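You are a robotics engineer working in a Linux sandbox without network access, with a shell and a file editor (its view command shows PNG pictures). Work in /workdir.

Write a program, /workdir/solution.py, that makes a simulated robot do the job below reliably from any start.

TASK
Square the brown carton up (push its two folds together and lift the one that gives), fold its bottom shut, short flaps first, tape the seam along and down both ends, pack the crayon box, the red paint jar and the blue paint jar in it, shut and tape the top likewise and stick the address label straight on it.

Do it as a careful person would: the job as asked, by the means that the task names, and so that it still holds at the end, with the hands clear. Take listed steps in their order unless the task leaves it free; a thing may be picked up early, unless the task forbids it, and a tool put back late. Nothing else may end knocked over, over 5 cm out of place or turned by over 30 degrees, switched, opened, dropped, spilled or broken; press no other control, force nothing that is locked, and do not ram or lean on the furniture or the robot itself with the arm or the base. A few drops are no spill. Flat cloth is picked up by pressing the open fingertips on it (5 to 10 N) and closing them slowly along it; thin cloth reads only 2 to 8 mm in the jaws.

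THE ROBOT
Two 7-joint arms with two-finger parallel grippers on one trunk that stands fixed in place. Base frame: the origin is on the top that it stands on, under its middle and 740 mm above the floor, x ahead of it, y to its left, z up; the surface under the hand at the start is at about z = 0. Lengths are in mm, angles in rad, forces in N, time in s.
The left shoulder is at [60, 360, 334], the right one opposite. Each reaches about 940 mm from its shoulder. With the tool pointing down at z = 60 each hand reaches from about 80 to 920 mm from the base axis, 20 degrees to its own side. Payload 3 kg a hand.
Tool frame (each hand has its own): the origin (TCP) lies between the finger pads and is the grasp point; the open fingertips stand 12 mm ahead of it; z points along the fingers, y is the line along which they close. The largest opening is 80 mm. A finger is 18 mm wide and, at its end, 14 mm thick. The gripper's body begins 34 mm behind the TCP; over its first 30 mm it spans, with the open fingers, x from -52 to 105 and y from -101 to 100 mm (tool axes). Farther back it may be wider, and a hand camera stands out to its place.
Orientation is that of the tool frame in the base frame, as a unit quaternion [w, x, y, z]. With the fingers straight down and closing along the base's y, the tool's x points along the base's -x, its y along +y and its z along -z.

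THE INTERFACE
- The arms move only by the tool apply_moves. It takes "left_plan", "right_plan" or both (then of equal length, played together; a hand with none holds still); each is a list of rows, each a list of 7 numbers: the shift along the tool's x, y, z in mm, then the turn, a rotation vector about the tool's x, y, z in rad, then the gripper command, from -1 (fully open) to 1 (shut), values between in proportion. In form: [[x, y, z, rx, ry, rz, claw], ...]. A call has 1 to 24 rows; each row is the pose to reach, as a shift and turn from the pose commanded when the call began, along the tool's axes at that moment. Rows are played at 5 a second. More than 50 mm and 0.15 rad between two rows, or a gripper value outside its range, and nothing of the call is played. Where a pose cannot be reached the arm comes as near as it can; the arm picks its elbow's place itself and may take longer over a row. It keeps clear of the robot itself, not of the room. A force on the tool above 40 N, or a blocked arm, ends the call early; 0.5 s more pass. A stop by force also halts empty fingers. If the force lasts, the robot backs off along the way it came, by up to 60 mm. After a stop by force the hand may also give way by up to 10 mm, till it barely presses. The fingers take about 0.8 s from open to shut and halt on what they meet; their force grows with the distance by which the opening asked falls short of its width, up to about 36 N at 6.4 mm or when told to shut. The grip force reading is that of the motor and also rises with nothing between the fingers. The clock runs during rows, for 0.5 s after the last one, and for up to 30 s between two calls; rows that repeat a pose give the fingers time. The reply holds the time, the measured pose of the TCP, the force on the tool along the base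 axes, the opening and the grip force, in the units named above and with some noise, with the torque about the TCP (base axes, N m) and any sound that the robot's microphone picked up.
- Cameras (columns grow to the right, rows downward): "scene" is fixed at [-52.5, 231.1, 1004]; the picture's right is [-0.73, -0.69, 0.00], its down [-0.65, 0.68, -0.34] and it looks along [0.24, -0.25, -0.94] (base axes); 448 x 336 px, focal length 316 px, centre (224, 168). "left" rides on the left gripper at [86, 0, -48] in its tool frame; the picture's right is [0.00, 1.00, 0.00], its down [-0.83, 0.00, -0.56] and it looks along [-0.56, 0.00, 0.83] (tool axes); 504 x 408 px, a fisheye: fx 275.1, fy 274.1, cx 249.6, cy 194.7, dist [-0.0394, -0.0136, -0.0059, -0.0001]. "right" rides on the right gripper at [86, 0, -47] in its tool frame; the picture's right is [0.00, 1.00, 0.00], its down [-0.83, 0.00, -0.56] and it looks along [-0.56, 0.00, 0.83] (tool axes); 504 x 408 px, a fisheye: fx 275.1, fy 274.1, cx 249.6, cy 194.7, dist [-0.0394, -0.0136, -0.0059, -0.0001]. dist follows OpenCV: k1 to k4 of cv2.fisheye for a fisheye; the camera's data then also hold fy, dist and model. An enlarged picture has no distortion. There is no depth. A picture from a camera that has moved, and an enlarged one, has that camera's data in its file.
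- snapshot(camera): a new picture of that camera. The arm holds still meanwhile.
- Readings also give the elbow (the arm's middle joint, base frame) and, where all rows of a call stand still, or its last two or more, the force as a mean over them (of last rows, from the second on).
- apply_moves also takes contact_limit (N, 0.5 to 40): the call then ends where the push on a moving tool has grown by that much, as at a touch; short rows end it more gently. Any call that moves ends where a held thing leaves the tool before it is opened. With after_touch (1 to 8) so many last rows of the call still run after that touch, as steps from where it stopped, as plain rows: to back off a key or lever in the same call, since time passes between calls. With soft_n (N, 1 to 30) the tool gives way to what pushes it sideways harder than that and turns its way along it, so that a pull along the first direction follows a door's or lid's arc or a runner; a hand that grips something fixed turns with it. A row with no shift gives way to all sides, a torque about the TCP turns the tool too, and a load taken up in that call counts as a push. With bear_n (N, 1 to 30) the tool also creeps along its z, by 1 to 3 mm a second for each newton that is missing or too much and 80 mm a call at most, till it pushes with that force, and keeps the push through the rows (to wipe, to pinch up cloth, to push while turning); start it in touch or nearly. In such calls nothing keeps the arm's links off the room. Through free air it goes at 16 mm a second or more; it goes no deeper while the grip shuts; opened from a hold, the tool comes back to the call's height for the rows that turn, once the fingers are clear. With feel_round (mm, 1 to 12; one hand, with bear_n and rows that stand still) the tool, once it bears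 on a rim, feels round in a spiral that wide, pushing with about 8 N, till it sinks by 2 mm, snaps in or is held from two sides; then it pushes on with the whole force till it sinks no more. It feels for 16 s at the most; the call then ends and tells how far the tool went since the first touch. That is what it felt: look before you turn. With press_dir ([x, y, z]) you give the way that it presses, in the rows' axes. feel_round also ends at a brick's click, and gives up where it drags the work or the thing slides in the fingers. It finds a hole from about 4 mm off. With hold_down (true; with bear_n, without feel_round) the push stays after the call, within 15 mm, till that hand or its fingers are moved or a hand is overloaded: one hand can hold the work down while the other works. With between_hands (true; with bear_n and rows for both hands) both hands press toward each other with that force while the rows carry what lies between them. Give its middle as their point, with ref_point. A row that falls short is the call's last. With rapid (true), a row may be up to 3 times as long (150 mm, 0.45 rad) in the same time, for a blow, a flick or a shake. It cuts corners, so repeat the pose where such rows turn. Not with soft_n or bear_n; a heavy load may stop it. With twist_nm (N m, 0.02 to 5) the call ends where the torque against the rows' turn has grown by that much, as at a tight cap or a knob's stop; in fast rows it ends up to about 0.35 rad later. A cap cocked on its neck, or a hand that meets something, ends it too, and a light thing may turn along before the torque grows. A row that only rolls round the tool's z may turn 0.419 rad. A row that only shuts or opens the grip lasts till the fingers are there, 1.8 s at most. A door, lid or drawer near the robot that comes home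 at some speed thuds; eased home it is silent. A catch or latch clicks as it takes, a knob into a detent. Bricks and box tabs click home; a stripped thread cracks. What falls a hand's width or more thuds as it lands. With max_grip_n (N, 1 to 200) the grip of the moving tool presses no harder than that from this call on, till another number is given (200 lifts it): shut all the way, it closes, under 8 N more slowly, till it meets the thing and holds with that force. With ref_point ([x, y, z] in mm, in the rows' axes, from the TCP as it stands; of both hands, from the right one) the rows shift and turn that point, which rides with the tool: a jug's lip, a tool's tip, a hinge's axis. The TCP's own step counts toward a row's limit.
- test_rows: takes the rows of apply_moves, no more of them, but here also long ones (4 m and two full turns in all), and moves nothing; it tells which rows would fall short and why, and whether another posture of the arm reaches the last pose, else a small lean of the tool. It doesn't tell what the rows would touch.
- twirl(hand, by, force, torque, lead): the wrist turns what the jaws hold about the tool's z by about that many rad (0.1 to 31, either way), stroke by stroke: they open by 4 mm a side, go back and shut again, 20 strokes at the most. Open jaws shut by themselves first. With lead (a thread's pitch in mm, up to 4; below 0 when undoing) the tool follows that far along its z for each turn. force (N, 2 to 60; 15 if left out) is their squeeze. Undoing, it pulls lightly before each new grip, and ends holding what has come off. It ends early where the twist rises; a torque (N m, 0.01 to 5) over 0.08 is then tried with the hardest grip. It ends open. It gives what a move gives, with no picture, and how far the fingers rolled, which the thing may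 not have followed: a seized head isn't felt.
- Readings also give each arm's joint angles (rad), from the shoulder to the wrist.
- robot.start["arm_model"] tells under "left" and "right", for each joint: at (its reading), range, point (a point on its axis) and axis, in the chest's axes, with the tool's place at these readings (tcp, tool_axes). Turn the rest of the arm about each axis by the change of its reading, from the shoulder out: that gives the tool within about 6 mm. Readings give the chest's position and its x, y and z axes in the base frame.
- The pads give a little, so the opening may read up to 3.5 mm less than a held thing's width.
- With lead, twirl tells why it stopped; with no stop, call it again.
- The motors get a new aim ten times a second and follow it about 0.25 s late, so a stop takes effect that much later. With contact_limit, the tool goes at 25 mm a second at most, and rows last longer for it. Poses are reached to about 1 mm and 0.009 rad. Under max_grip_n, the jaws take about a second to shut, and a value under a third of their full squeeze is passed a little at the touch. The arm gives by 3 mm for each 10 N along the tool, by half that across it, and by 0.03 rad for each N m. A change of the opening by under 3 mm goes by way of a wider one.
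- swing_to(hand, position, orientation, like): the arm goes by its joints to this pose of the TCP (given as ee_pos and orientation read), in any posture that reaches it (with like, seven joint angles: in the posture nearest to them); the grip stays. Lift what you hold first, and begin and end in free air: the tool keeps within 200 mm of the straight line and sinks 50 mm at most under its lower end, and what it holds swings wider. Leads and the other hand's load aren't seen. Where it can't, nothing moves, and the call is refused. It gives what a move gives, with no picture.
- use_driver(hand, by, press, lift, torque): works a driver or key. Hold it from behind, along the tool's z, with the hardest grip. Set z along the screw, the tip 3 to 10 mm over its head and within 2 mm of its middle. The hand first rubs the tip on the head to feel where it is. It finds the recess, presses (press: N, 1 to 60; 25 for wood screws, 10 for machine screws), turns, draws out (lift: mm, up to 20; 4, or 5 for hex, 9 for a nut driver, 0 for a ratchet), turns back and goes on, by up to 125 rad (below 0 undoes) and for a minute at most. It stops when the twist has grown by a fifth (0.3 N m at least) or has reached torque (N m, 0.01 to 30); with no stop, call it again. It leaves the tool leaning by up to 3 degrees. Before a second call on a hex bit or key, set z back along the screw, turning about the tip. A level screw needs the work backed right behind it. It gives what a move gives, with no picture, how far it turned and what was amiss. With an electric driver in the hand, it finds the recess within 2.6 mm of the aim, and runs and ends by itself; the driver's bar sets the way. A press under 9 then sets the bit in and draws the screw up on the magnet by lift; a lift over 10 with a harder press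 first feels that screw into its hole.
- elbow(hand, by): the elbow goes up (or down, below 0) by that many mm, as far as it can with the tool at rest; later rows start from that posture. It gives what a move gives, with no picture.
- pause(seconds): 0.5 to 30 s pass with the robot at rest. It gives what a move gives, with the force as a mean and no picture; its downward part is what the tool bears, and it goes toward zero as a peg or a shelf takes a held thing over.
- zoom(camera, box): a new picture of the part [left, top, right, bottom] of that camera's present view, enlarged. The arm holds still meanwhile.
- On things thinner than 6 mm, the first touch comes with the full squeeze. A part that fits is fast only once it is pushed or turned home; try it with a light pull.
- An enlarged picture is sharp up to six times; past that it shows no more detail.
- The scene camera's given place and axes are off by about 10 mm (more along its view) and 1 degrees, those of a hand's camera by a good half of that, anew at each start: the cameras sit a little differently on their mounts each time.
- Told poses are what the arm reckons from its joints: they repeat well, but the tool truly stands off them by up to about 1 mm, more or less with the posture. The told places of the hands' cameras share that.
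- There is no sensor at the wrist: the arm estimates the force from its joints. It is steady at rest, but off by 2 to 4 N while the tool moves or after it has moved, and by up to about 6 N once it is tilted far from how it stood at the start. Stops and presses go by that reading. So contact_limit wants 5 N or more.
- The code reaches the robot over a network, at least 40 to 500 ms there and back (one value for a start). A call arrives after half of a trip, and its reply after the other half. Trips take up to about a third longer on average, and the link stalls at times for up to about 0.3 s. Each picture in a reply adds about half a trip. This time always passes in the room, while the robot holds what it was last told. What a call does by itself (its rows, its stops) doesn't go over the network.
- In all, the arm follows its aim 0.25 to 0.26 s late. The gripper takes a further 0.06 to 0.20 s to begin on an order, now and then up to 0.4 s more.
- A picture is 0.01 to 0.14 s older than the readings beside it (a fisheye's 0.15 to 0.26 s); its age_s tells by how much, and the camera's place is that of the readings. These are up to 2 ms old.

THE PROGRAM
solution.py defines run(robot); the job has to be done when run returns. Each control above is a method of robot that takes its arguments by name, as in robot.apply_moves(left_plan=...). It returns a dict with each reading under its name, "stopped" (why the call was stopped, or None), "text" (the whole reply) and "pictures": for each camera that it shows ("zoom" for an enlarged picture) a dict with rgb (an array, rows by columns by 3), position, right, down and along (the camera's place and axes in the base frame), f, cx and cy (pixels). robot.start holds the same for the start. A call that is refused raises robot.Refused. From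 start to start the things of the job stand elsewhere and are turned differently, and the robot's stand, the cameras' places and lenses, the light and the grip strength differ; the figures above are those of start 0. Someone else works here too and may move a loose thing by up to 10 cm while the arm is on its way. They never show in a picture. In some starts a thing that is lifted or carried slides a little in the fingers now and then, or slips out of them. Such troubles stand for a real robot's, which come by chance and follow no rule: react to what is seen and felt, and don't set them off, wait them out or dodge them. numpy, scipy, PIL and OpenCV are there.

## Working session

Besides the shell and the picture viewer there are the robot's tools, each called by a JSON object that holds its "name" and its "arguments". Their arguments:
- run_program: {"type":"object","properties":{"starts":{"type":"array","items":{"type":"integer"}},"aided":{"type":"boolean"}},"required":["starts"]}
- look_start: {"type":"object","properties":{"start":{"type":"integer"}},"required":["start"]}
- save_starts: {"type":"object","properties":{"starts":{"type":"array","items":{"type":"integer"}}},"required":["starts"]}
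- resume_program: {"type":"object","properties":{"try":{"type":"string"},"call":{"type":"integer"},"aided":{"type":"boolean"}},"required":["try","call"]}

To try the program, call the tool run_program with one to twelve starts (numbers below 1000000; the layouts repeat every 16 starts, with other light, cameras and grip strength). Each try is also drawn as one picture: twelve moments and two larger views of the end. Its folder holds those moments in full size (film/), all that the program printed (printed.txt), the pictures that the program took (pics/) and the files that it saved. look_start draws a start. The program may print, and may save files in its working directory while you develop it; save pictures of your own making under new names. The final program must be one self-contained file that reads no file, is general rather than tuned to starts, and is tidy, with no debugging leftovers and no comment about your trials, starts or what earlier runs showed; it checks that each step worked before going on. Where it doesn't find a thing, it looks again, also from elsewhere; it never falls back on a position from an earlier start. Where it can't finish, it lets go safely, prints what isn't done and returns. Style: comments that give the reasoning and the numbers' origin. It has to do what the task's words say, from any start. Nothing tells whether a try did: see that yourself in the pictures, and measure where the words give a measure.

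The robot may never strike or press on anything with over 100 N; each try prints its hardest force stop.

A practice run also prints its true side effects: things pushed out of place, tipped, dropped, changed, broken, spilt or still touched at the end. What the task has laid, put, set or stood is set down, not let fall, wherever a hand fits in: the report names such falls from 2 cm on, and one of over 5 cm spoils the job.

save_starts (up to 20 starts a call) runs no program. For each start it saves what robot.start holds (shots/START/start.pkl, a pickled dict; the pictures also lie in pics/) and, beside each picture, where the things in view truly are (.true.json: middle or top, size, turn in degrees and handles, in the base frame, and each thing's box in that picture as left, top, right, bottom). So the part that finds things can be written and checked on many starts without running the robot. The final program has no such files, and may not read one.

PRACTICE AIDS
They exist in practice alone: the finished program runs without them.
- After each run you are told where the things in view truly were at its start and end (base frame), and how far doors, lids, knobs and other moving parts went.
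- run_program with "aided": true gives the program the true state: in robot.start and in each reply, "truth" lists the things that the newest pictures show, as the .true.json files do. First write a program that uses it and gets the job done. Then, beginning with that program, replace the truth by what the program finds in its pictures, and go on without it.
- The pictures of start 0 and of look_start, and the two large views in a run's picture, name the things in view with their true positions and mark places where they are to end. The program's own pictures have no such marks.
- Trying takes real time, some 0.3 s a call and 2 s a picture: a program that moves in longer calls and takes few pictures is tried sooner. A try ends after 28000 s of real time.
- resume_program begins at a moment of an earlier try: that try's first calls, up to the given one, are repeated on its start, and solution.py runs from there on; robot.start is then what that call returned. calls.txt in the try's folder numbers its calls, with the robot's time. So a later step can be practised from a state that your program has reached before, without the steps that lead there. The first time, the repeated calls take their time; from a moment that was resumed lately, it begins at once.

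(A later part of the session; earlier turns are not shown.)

```bash
cd /workdir && ls && wc -c src/*.py
```

```text
a.py
a2.py
build.py
ca.py
cam.py
cb.py
cc.py
cd.py
ce.py
ed.py
fa.py
fb.py
ft.py
hb.py
hd.py
last.sh
lg.py
lib.py
m.sh
mock.py
mont.py
pics
runs
s1.py
s10.py
s11.py
s12.py
s13.py
s14.py
s15.py
s16.py
s2.py
s3.py
s4.py
s5.py
s6.py
s7.py
s8.py
s9.py
shots
solution.py
sp.py
src
src_054
src_probe
start0
t
tl.py
tp.py
tr.py
v
vw.py
wa.py
ws.py
  7423 src/a_geom.py
  6068 src/b_kin.py
   919 src/base0.py
 19529 src/c_motion.py
 11018 src/d_view.py
  7450 src/dev.py
  4555 src/e_things.py
  6118 src/f_eyes.py
 19809 src/g_carton.py
 11220 src/h_tape.py
 13690 src/i_job.py
107799 total
```

```bash
cd /workdir && cat src/a_geom.py src/b_kin.py src/c_motion.py
```

```text
import collections
import contextlib
import copy
import itertools

import cv2
import numpy as np
from scipy.linalg import eigvalsh
from scipy.spatial.transform import Rotation

X, Y, Z = np.eye(3)
DEG = np.pi / 180
OTHER = {"left": "right", "right": "left"}


class Failed(Exception):
    """A step that could not be done; its text says which and why."""


# ------------------------------------------------------------------ geometry
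# Poses are 4x4 matrices in the base frame, lengths mm, angles rad.

def vec(*v):
    return np.array(v, float)


def unit(v):
    v = np.asarray(v, float)
    return v / np.linalg.norm(v, axis=-1, keepdims=True)


def norm(v):
    return np.linalg.norm(v, axis=-1)


def level(angle):
    return vec(np.cos(angle), np.sin(angle), 0)


def wrap(a, period=2 * np.pi):
    return (a + period / 2) % period - period / 2


def turn(axis, angle):
    return Rotation.from_rotvec(np.asarray(axis, float) * angle).as_matrix()


def rotvec(R):
    return Rotation.from_matrix(R).as_rotvec()


def pose(p=(0, 0, 0), R=None):
    T = np.eye(4)
    T[:3, 3] = p
    if R is not None:
        T[:3, :3] = R
    return T


def flat_pose(x, y, yaw, z=0.0):
    return pose((x, y, z), turn(Z, yaw))


def yaw_of(T):
    return np.arctan2(T[1, 0], T[0, 0])


def inv(T):
    return pose(-T[:3, :3].T @ T[:3, 3], T[:3, :3].T)


def at(T, p):
    """The point(s) p of frame T, in the base frame."""
    return np.asarray(p, float) @ T[:3, :3].T + T[:3, 3]


def moved(T, d):
    return pose(T[:3, 3] + d, T[:3, :3])


def about(point, axis, angle):
    """The rigid turn about a line."""
    R = turn(axis, angle)
    return pose(point - R @ point, R)


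def axes(z, x=None, y=None):
    """Right-handed axes with this z, and x (or y) as near to the given one as it can be."""
    z = unit(z)
    if x is None:
        x = np.cross(y, z)
    y = unit(np.cross(z, x))
    return np.column_stack([np.cross(y, z), y, z])


def placed(R, local, world):
    """The pose with axes R whose point `local` lies at `world`."""
    return pose(np.asarray(world, float) - R @ np.asarray(local, float), R)


def between(A, B, s):
    w = rotvec(B[:3, :3] @ A[:3, :3].T)
    return pose(A[:3, 3] + s * (B[:3, 3] - A[:3, 3]), turn(w, s) @ A[:3, :3])


def gap(A, B):
    """Distance and angle between two poses."""
    return norm(A[:3, 3] - B[:3, 3]), norm(rotvec(A[:3, :3].T @ B[:3, :3]))


def steps_between(A, B, mm, rad):
    d, a = gap(A, B)
    return max(1, int(np.ceil(max(d / mm, a / rad) - 1e-6)))


def densify(poses, mm, rad):
    out = [poses[0]]
    for A, B in zip(poses, poses[1:]):
        n = steps_between(A, B, mm, rad)
        out += [between(A, B, k / n) for k in range(1, n + 1)]
    return out


# Each shape tells its distance from points, and how far rays go before they enter it.

def first_hit(near, far):
    """Where rays enter the overlap of the spans (last axis) in which they are inside a shape."""
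    near, far = near.max(-1), far.min(-1)
    return np.where((near < far) & (near > 0), near, np.inf)


class Block:
    """A box, given by its bounds in frame T."""

    def __init__(self, low, high, T=np.eye(4)):
        low, high = vec(*low), vec(*high)
        self.R, self.centre, self.half = T[:3, :3], at(T, (low + high) / 2), (high - low) / 2

    def distance(self, p):
        d = np.abs((p - self.centre) @ self.R) - self.half
        return norm(np.maximum(d, 0)) + np.minimum(d.max(-1), 0)

    def entry(self, origin, rays):
        way = rays @ self.R + 1e-12
        middle, half = (self.centre - origin) @ self.R / way, self.half / np.abs(way)
        return first_hit(middle - half, middle + half)

    def edges(self, spacing):
        """Points along the edges, each with its edge's direction."""
        for axis, a, b in itertools.product(range(3), (-1, 1), (-1, 1)):
            n = int(2 * self.half[axis] / spacing)
            for k in range(n):
                corner = np.roll([(2 * k + 1) / n - 1, a, b], axis) * self.half
                yield self.centre + self.R @ corner, self.R[:, axis]


class Post:
    """An upright cylinder."""

    def __init__(self, xy, radius, foot, top):
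        self.xy, self.radius = vec(*xy[:2]), radius
        self.middle, self.half = (top + foot) / 2, (top - foot) / 2

    def distance(self, p):
        d = np.stack([norm(p[..., :2] - self.xy) - self.radius,
                      np.abs(p[..., 2] - self.middle) - self.half], -1)
        return norm(np.maximum(d, 0)) + np.minimum(d.max(-1), 0)

    def entry(self, origin, rays):
        to_axis, level, steep = self.xy - origin[:2], norm(rays[..., :2]) + 1e-12, rays[..., 2] + 1e-12
        nearest = rays[..., :2] @ to_axis / level
        chord = np.sqrt(np.maximum(self.radius ** 2 - to_axis @ to_axis + nearest ** 2, 0))
        middle = np.stack([nearest / level, (self.middle - origin[2]) / steep], -1)
        half = np.stack([chord / level, self.half / np.abs(steep)], -1)
        return first_hit(middle - half, middle + half)

    def edges(self, spacing):
        for end, a in itertools.product((-1, 1), np.arange(0, 2 * np.pi, min(spacing / self.radius, 0.3))):
            out = vec(np.cos(a), np.sin(a), 0)
            yield vec(*self.xy, self.middle + end * self.half) + self.radius * out, np.cross(Z, out)


class Balls:
    """A set of spheres, as which an arm is drawn."""

    def __init__(self, centres, radii):
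        self.centres, self.radii = centres, radii

    def distance(self, p):
        d2 = (p ** 2).sum(-1)[..., None] - 2 * p @ self.centres.T + (self.centres ** 2).sum(-1)
        return (np.sqrt(np.maximum(d2, 0)) - self.radii).min(-1)

    def entry(self, origin, rays):
        nearest = rays @ (self.centres - origin).T
        chord = np.sqrt(np.maximum(self.radii ** 2 - norm(self.centres - origin) ** 2 + nearest ** 2, 0))
        return first_hit((nearest - chord)[..., None], (nearest + chord)[..., None]).min(-1)


class Thing:
    """Shapes that stand together at the pose T (None while it is unknown). The thing is found
    by the outline of its `marked` shapes; the `plain` ones only take room. `tints` lists the tints
    that all marked shapes may have, or holds such a list for each. It counts as found where the
    share `enough` of its outline is seen."""

    def __init__(self, name, tints, marked, plain=(), T=None, enough=0.6):
        self.name, self.tints, self.marked, self.plain = name, tints, list(marked), list(plain)
        self.T, self.enough = T, enough

    def distance(self, p):
        own = at(inv(self.T), p)
        return np.min([shape.distance(own) for shape in self.marked + self.plain], 0)

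    def entry(self, origin, rays, shapes=None):
        origin, rays = at(inv(self.T), origin), rays @ self.T[:3, :3]
        shapes = self.marked + self.plain if shapes is None else shapes
        return np.min([shape.entry(origin, rays) for shape in shapes], 0, initial=np.inf)

    def edges(self, spacing):
        """Points along the marked shapes' edges, the edges' directions and the shapes' numbers."""
        points, ways, owners = zip(*[(*edge, k) for k, shape in enumerate(self.marked) for edge in shape.edges(spacing)])
        return at(self.T, points), ways @ self.T[:3, :3].T, np.array(owners)

    def middle(self):
        points = self.edges(15)[0]
        return (points.min(0) + points.max(0)) / 2

    def size(self):
        return np.ptp(self.edges(15)[0], axis=0).max()


# ------------------------------------------------------------------ the arm's shape and joints

def hand_balls():
    """The gripper without its fingers as spheres (x, y, z, r) in the tool frame. The outer
    bounds are the stated ones; the parts within them were measured in pictures of the hand."""
    body = [(0, y, z, 21) for y in np.linspace(-81, 81, 9) for z in (-54, -78)]
    corners = [(x, y, -42, 9) for x in (-9, 9) for y in (-93, 93)]
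    back_box = [(-37, y, z, 17) for y in (-6, 6) for z in (-58, -74)]
    camera = [(89, 0, -52, 19), (66, 0, -66, 10), (46, 0, -76, 12)]
    flange = [(0, 0, -92, 34), (0, 0, -135, 48)]
    plug_and_grip = [(0, y, -120, 24) for y in (-68, 68)]
    return np.array(body + corners + back_box + camera + flange + plug_and_grip, float)


class Chain:
    """One arm's kinematics from robot.start["arm_model"]; works on many postures at once."""

    def __init__(self, model, chest):
        self.q0 = vec(*model["at"])
        self.low, self.high = np.array(model["range"]).T
        self.point = at(chest, model["point"])
        self.axis = unit(np.array(model["axis"]) @ chest[:3, :3].T)
        tool_axes = Rotation.from_matrix(np.array(model["tool_axes"]).T).as_matrix()
        self.tool = chest @ pose(model["tcp"], tool_axes)
        self.cross = np.array([np.cross(a, np.eye(3)).T for a in self.axis])
        self.shoulder = self.point[1]
        # Links as spheres: tubes of 60 mm radius, joint housings 65 mm to either side. The arms
        # mirror each other: the forearm's thin half runs on the side toward the other arm.
        p, a = self.point, self.axis
        upper, fore = unit(p[2] - p[1]), a[4] * np.sign(a[4] @ (p[4] - p[3]))
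        back = -self.tool[:3, 2]
        at_elbow, at_wrist = -np.sign(self.shoulder[1]) * a[[3, 5]]
        balls = [(0, p[1] + s * a[1], 64) for s in (-65, 0, 65)]
        balls += [(0, p[1] - s * Z, 62) for s in (80, 150)]
        balls += [(1, p[1] + s * upper, 60) for s in (110, 170, 225)]
        balls += [(2, (p[2] + p[3]) / 2 - 40 * upper + 35 * at_elbow, 60)]
        balls += [(2, p[3] + s * at_elbow, 58) for s in (-55, 0, 55)]
        balls += [(3, (p[3] + p[4]) / 2 - 152 * fore - 35 * at_elbow, 60)]
        balls += [(4, p[4] - s * fore, 58) for s in (300, 250, 200)]
        balls += [(4, p[4] - s * fore + d * at_wrist, r) for s, d, r in ((140, 55, 42), (75, 80, 40), (0, 80, 54))]
        balls += [(5, p[4] + 10 * at_wrist, 56)]
        balls += [(5, p[6] + s * back, 48) for s in (70, 110, 145)]
        self.link = np.array([b[0] for b in balls])
        self.centre = np.array([b[1] for b in balls])
        self.radius = np.array([b[2] for b in balls], float)

    def links(self, Q):
        """Turn (n,7,3,3) and shift (n,7,3) of each link from the model's posture."""
        d = np.atleast_2d(Q) - self.q0
        s, c = np.sin(d)[..., None, None], np.cos(d)[..., None, None]
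        own = np.eye(3) + s * self.cross + (1 - c) * (self.cross @ self.cross)
        shift = self.point - (own @ self.point[..., None])[..., 0]
        R, t = own.copy(), shift.copy()
        for j in range(1, 7):
            R[:, j] = R[:, j - 1] @ own[:, j]
            t[:, j] = t[:, j - 1] + (R[:, j - 1] @ shift[:, j, :, None])[..., 0]
        return R, t

    def tools(self, R, t):
        return R[:, 6] @ self.tool[:3, :3], R[:, 6] @ self.tool[:3, 3] + t[:, 6]

    def tool_pose(self, q):
        Rt, pt = self.tools(*self.links(q))
        return pose(pt[0], Rt[0])

    def elbow(self, q):
        R, t = self.links(q)
        return R[0, 3] @ self.point[3] + t[0, 3]

    def jacobians(self, R, t):
        """How each joint shifts and turns the tool, as (n,7,6); a radian counts as 300 mm."""
        a = (R @ self.axis[..., None])[..., 0]
        p = (R @ self.point[..., None])[..., 0] + t
        return np.concatenate([np.cross(a, self.tools(R, t)[1][:, None] - p), 300 * a], -1)

    def agility(self, Q):
        """How far (mm) a radian of joint motion takes the tool in its worst direction."""
        return np.linalg.svd(self.jacobians(*self.links(Q)), compute_uv=False)[:, -1]

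    def solve(self, Q, T, rounds):
        """Least joint change from each posture in Q to the pose T; also the error left, in mm."""
        Q = np.atleast_2d(Q).copy()
        for k in range(rounds + 1):
            R, t = self.links(Q)
            Rt, pt = self.tools(R, t)
            e = np.hstack([T[:3, 3] - pt, 300 * rotvec(T[:3, :3] @ Rt.transpose(0, 2, 1))])
            if k == rounds or np.abs(e).max() < 0.05:
                return Q, norm(e)
            J = self.jacobians(R, t)
            step = (J @ np.linalg.solve(J.transpose(0, 2, 1) @ J + 25 * np.eye(6), e[..., None]))[..., 0]
            step *= np.minimum(1, 0.5 / (np.abs(step).max(1, keepdims=True) + 1e-9))
            Q = np.clip(Q + step, self.low, self.high)

    def all_postures(self, T, seeds):
        """Postures that reach the pose T, some 0.1 rad apart. With seven joints they form curves,
        which are walked along from the solutions that the seeds lead to."""
        found = np.zeros((0, 7))
        Q, error = self.solve(seeds, T, 40)
        while True:
            known = len(found)
            for q in Q[error < 0.5]:
                if np.abs(found - q).max(1).min(initial=1) > 0.07:
                    found = np.vstack([found, q])
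            new = found[known:]
            if not len(new):
                return found
            idle = 0.16 * np.linalg.svd(self.jacobians(*self.links(new)))[0][:, :, -1]
            Q, error = self.solve(np.clip(np.vstack([new + idle, new - idle]), self.low, self.high), T, 6)

    def balls(self, Q, on_tool):
        """Centres (n,m,3) and radii of the links' spheres, followed by those on the tool."""
        R, t = self.links(Q)
        Rt, pt = self.tools(R, t)
        arm = (R[:, self.link] @ self.centre[..., None])[..., 0] + t[:, self.link]
        hand = on_tool[:, :3] @ Rt.transpose(0, 2, 1) + pt[:, None]
        return np.concatenate([arm, hand], 1), np.concatenate([self.radius, on_tool[:, 3]])


HAND_BALLS = hand_balls()
NO_LOAD = np.zeros((0, 4))
TIP = 12.4      # from the TCP to the fingertips
Way = collections.namedtuple("Way", "track margin merit number")


class Arm:
    """What is known of one arm: its latest readings and the pose and opening last ordered."""

    def __init__(self, name, start):
        chest = pose(start["chest position"], np.array(start["chest axes"]).T)
        self.name, self.chain = name, Chain(start["arm_model"][name], chest)
        self.read(start)
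        self.aim, self.opening = self.T.copy(), min(self.width, 80.0)
        self.held, self.held_at = None, None    # a thing, and the tool's pose in that thing's frame
        self.load = NO_LOAD                     # the same thing as spheres in the tool frame

    def read(self, reply):
        def get(key):
            return np.array(reply[f"{self.name}_{key}"], float)
        self.T = pose(get("ee_pos"), Rotation.from_quat(np.roll(get("orientation"), -1)).as_matrix())
        self.q, self.force, self.moment = get("joint angles"), get("ft_force"), get("moment")
        self.width = float(get("grip_width"))

    def on_tool(self, opening=None, fingers=True, load=None):
        """Spheres that ride on the tool. A finger is 14 mm thick at its end and 26 at its root."""
        half = (self.opening if opening is None else opening) / 2
        tips = [(0, s * (half + y), z, r) for s in (-1, 1)
                for y, z, r in ((7, 3, 10), (10, -12, 11), (17, -27, 13))]
        return np.vstack([HAND_BALLS] + [tips] * fingers + [self.load if load is None else load])
< truncated lines 379-434 >
...n left to a
        joint's stop. Tracks of low agility have little merit: the real arm strays from them."""
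        arm = self.arm[hand]
        chain = arm.chain
        seeds = np.vstack([arm.q, self.random.uniform(chain.low, chain.high, (100, 7))])
        tracks = chain.all_postures(path[0], seeds)[:, None]
        for T in densify(path, 30, 0.15)[1:]:
            if len(tracks):
                Q, error = chain.solve(tracks[:, -1], T, 5)
                smooth = (error < 0.5) & (np.abs(Q - tracks[:, -1]).max(1) < 0.55)
                tracks = np.concatenate([tracks, Q[:, None]], 1)[smooth]
        if not len(tracks):
            return []
        Q, shape = tracks.reshape(-1, 7), tracks.shape[:2]
        play = np.minimum(tracks - chain.low, chain.high - tracks).min((1, 2))
        margin = np.minimum(self.clearance(hand, Q, **how).reshape(shape).min(1), 100 * play)
        ease = np.minimum(margin, np.minimum(chain.agility(Q).reshape(shape).min(1) / 3, 25))
        merit = ease + 15 * np.minimum(play, 0.5) - 2 * norm(tracks[:, 0] - arm.q) - 2 * np.abs(tracks[:, :, 2]).mean(1)
        return zip(tracks, margin, merit)

    def track(self, hand, path):
        """The postures that the arm will pass when it follows a path from where it is."""
        arm = self.arm[hand]
        track = [arm.q]
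        for T in densify([arm.aim] + path, 40, 0.2)[1:]:
            track.append(arm.chain.solve(track[-1], T, 8)[0][0])
        return np.array(track)

    def swept(self, hand, path):
        return self.arm[hand].as_obstacle(self.track(hand, path))

    def route(self, hand, goal):
        """Postures from the present one to the goal with free straight ways between them: directly,
        else with the tool raised at both ends, else by two random trees grown toward each other."""
        arm = self.arm[hand]
        ends = np.array([arm.q, goal])
        at_ends = self.clearance(hand, ends)

        def reach(a, b):
            """How much of the way from a to b is free: by 25 mm, or less close to a tight end."""
            s = np.linspace(0, 1, 2 + int(np.abs(b - a).max() / 0.04))
            Q = a + s[:, None] * (b - a)
            needed = np.minimum(25, (at_ends - 2 + 15 * norm(Q[:, None] - ends)).min(1))
            blocked = np.flatnonzero(self.clearance(hand, Q) < needed)
            return s[max(blocked[0] - 2, 0)] if len(blocked) else 1.0

        def grow(tree, target, stride):
            branch = min(tree, key=lambda b: norm(b[-1] - target))
            step = (target - branch[-1]) * min(1, stride / (norm(target - branch[-1]) + 1e-9))
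            part = reach(branch[-1], branch[-1] + step)
            if part > 0:
                tree.append(branch + [branch[-1] + part * step])
            return part

        def raised(q, height):
            T = arm.chain.tool_pose(q)
            for z in np.arange(T[2, 3], height, 40):
                q = arm.chain.solve(q, moved(T, Z * (z + 40 - T[2, 3])), 6)[0][0]
            return np.clip(q, arm.chain.low + 0.15, arm.chain.high - 0.15)

        def shortened(way):
            for _ in range(4):
                way = [a + s * (b - a) for a, b in zip(way, way[1:]) for s in (0, 0.5)] + way[-1:]
                short, i = [way[0]], 0
                while i < len(way) - 1:
                    i = next(j for j in range(len(way) - 1, i, -1) if j == i + 1 or reach(way[i], way[j]) == 1)
                    short.append(way[i])
                way = short[::-1]
            return way

        if reach(*ends) == 1:
            return list(ends)
        for height in (200, 280, 360, 440):
            way = [ends[0], raised(ends[0], height), raised(ends[1], height), ends[1]]
            if all(reach(a, b) == 1 for a, b in zip(way, way[1:])):
                return shortened(way)
        trees = [[[ends[0]]], [[ends[1]]]]
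        for k in range(1500):
            mine, theirs = trees[k % 2], trees[1 - k % 2]
            middle = ends[0] + self.random.uniform() * (ends[1] - ends[0])
            sample = middle + self.random.normal(0, min(0.3 + k / 200, 1.5), 7)
            sample = np.clip(sample, arm.chain.low + 0.1, arm.chain.high - 0.1)
            if grow(mine, sample, 0.9) > 0 and grow(theirs, mine[-1][-1], np.inf) == 1:
                return shortened(trees[0][-1] + trees[1][-1][-2::-1])
        return None

    # -------------------------------------------------------------- moving

    def note(self, reply):
        """Take in a reply; gives why the robot stopped, or None."""
        self.clock = reply["t"]  #DEV
        for arm in self.arm.values():
            arm.read(reply)
        for line in reply["text"].splitlines():
            if line.startswith("heard:"):
                self.heard += line[6:].replace(",", " ").split()
        return reply["stopped"]

    def check_hold(self, stopped):
        """If a held thing has slipped out, expect it under the hand, to be looked for there."""
        for hand, arm in self.arm.items():
            if arm.held and stopped and f"({hand} hand): the held thing left" in stopped:
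                T, self.fallen = arm.T @ inv(arm.held_at), arm.held
                self.let_go(hand, 80, flat_pose(*T[:2, 3], yaw_of(T), arm.held.T[2, 3]))
                raise Failed(f"the {self.fallen.name} slipped out of the fingers")

    def swing(self, hand, q, T=None):
        """Go to a posture by the joints, in pieces short enough that swing_to takes them straight."""
        arm = self.arm[hand]
        first = arm.q
        n = max(1, int(np.ceil(np.abs((q - first) * (1, 1, 1, 1, 0.7, 0.7, 0.3)).max() / 0.7)))
        for k in range(1, n + 1):
            like = first + (q - first) * k / n
            goal = T if k == n and T is not None else arm.chain.tool_pose(like)
            turned = np.roll(Rotation.from_matrix(goal[:3, :3]).as_quat(), 1)
            try:
                stopped = self.note(self.robot.swing_to(hand=hand, position=goal[:3, 3].tolist(),
                                                        orientation=turned.tolist(), like=like.tolist()))
            except self.robot.Refused as why:
                log("refused", hand, like, why)  #DEV
                return False
            arm.aim = arm.T.copy() if stopped else goal
            log("swing", hand, arm.T[:3, 3], "q", arm.q, "off", np.abs(arm.q - like).max(), stopped, level=1 if stopped or np.abs(arm.q - like).max() > 0.15 else 2)  #DEV
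            self.check_hold(stopped)
            # Where two joints lie in line they can share a turn in another way, which does no harm.
            same_shape = norm(arm.chain.elbow(arm.q) - arm.chain.elbow(like)) < 30
            if stopped or np.abs(arm.q - like).max() > (1.0 if same_shape else 0.35):
                return False
        return True

    def go_to(self, hand, q, T=None):
        """Go to a posture round the obstacles; tells whether the arm got there."""
        way = self.route(hand, q)
        return bool(way) and all(self.swing(hand, p) for p in way[1:-1]) and self.swing(hand, q, T)

    def choices(self, hand, paths, least=0.0, **how):
        """Ways to follow one of several paths that do the same work, best first."""
        ways = [Way(*way, number) for number, path in enumerate(paths)
                for way in self.ways_along(hand, poses_of(path), **how)]
        ways.sort(key=lambda way: -way.merit)
        log("choices", hand, len(ways), ways and (round(max(ways, key=lambda w: w.merit).margin), dev_why(self, hand, max(ways, key=lambda w: w.merit).track, **how)), level=2 if any(w.margin > least + 5 for w in ways) else 1)  #DEV
        return [way for way in ways if way.margin > least]

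    def travel(self, hand, *paths, **how):
        """Bring the hand through free air to the first pose of one of the paths, in a posture
        from which the rest of it can be followed, and give that path's number."""
        for attempt in range(8):
            ways = self.choices(hand, paths, **how)
            if not ways:
                break
            way = ways[attempt // 2 * 3 % len(ways)]
            if self.go_to(hand, way.track[0], poses_of(paths[way.number])[0]):
                return way.number
        raise Failed(f"the {hand} hand found no way to {np.round(poses_of(paths[0])[0][:3, 3])}")

    def apart(self, left, right):
        """Least distance between the arms while they run along two tracks in step."""
        balls = []
        for arm, track in zip(self.arm.values(), (left, right)):
            steps = np.linspace(0, len(track) - 1, 9).round().astype(int)
            balls.append(arm.chain.balls(track[steps], arm.on_tool()))
        (A, a), (B, b) = balls
        return (norm(A[:, :, None] - B[:, None]) - a[:, None] - b).min()

    def travel_both(self, paths, **how):
        """Like travel, for work that the hands do together; `paths` holds each hand's choices."""
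        for attempt in range(6):
            ways = [self.choices(hand, paths[hand], other=False, **how)[attempt // 3 * 2:][:10] for hand in OTHER]
            pairs = [(self.apart(a.track, b.track), a, b) for a, b in itertools.product(*ways)]
            pairs = [p for p in pairs if p[0] > 0]
            if not pairs:
                continue
            chosen = dict(zip(OTHER, max(pairs, key=lambda p: min(p[0], 30) + p[1].merit + p[2].merit)[1:]))
            # The hand whose place is the freer of the other arm goes first.
            room = {"left": self.apart(chosen["left"].track[:1], self.arm["right"].q[None]),
                    "right": self.apart(self.arm["left"].q[None], chosen["right"].track[:1])}
            order = sorted(OTHER, key=room.get, reverse=True)
            if room[order[0]] < 25:
                self.park(order[1])
            if all(self.go_to(h, chosen[h].track[0], poses_of(paths[h][chosen[h].number])[0]) for h in order):
                return {hand: way.number for hand, way in chosen.items()}
        raise Failed("the hands found no way to their work")

    def park(self, hand):
        """Hold the hand high in front of its own shoulder, out of the other's way."""
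        side = 1 if hand == "left" else -1
        self.travel(hand, [pose((400, 480 * side, 400), axes(-Z, x=-X))])

    def follow(self, speed=150.0, spin=0.7, dwell=0, left=None, right=None, **options):
        """Lead the tools along their paths, in step with each other, at `speed` mm/s and `spin`
        rad/s at most. A path holds poses, or pairs of a pose and the jaws' opening. Gives why
        the robot stopped, or None."""
        paths = {}
        for h, path in (("left", left), ("right", right)):
            if path is not None:
                paths[h] = [(self.arm[h].aim, self.arm[h].opening)]
                for step in path:
                    paths[h].append(step if isinstance(step, tuple) else (step, paths[h][-1][1]))
        rows = {h: [] for h in paths}
        for i in range(1, min(map(len, paths.values()))):
            n = max(steps_between(p[i - 1][0], p[i][0], speed / 5, spin / 5) for p in paths.values())
            for h, p in paths.items():
                (A, a), (B, b) = p[i - 1], p[i]
                rows[h] += [(between(A, B, k / n), a + (b - a) * k / n) for k in range(1, n + 1)]
        rows = {h: r + r[-1:] * dwell for h, r in rows.items()}
        for first in range(0, min(map(len, rows.values())), 24):
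            plans = {}
            for h in rows:
                arm = self.arm[h]
                steps = [(inv(arm.aim) @ T, opening) for T, opening in rows[h][first:first + 24]]
                plans[h + "_plan"] = [[*S[:3, 3].tolist(), *rotvec(S[:3, :3]).tolist(),
                                       float(np.clip(1 - opening / 40, -1, 1))] for S, opening in steps]
                arm.aim, arm.opening = rows[h][first + len(steps) - 1]
            stopped = self.note(self.robot.apply_moves(**plans, **options))
            for h in rows:
                arm = self.arm[h]
                log("rows", h, "t", self.clock, arm.T[:3, 3], "err", arm.T[:3, 3] - arm.aim[:3, 3], gap(arm.T, arm.aim)[1], "F", arm.force, "w", arm.width, "q", arm.q, stopped, level=1 if stopped else 2)  #DEV
                off, askew = gap(arm.T, arm.aim)
                if not stopped and "bear_n" not in options and (off > 14 or askew > 0.12):
                    stopped = "the arm fell short"
                if stopped or "bear_n" in options:
                    arm.aim = arm.T.copy()
            if stopped:
                self.check_hold(stopped)
                return stopped
        return None

    def move(self, hand, *path, **options):
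        """Follow a path with one hand; a stop is a failure."""
        self.move_both(**{hand: path}, **options)

    def move_both(self, **options):
        stopped = self.follow(**options)
        if stopped:
            raise Failed(f"a move was stopped ({stopped})")

    def shift(self, hand, d, **options):
        self.move(hand, moved(self.arm[hand].aim, d), **options)

    def touch(self, hand, d, speed=15):
        """Shift by d, but only till the tool meets something; tells whether it did."""
        return bool(self.follow(**{hand: [moved(self.arm[hand].aim, d)]}, speed=speed, contact_limit=5))

    def grip(self, hand, opening, **options):
        """Set the jaws' opening in mm; gives the opening that they came to."""
        arm = self.arm[hand]
        if opening != arm.opening or options:
            arm.opening = float(opening)
            self.follow(**{hand: [arm.aim]}, **options)
        return arm.width

    def take(self, hand, thing, width, load=NO_LOAD):
        """Shut the jaws on a thing of this width; the pads give, so it may read 3.5 mm less."""
        arm = self.arm[hand]
        self.grip(hand, 0)
        log("take", thing.name, arm.width)  #DEV
        if MOCK: arm.width = width  #DEV
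        if not max(width - 3.5, width / 3) < arm.width < width + 2:
            self.grip(hand, min(width + 24, 80))
            raise Failed(f"the jaws missed the {thing.name}")
        arm.held, arm.held_at, arm.load = thing, inv(thing.T) @ arm.aim, load
        self.things.remove(thing)

    def let_go(self, hand, opening, T):
        """Open the jaws, and expect what they held at the pose T."""
        arm = self.arm[hand]
        arm.held.T = T
        self.things.append(arm.held)
        arm.held, arm.load = None, NO_LOAD
        self.grip(hand, opening)

    def rest(self, seconds=0.5):
        self.note(self.robot.pause(seconds=seconds))

    def rise(self, hand):
        """Lift the hand out of its work: straight up, as far as the arm has room."""
        arm = self.arm[hand]
        track = self.track(hand, [moved(arm.aim, Z * z) for z in range(20, 101, 20)])
        room = self.clearance(hand, track, skip=self.things)
        free = np.cumprod(room[1:] > min(room[0] - 3, 10)).sum()
        if free and arm.aim[2, 3] < 280:
            self.follow(**{hand: [moved(arm.aim, Z * 20 * free)]}, speed=80)
```

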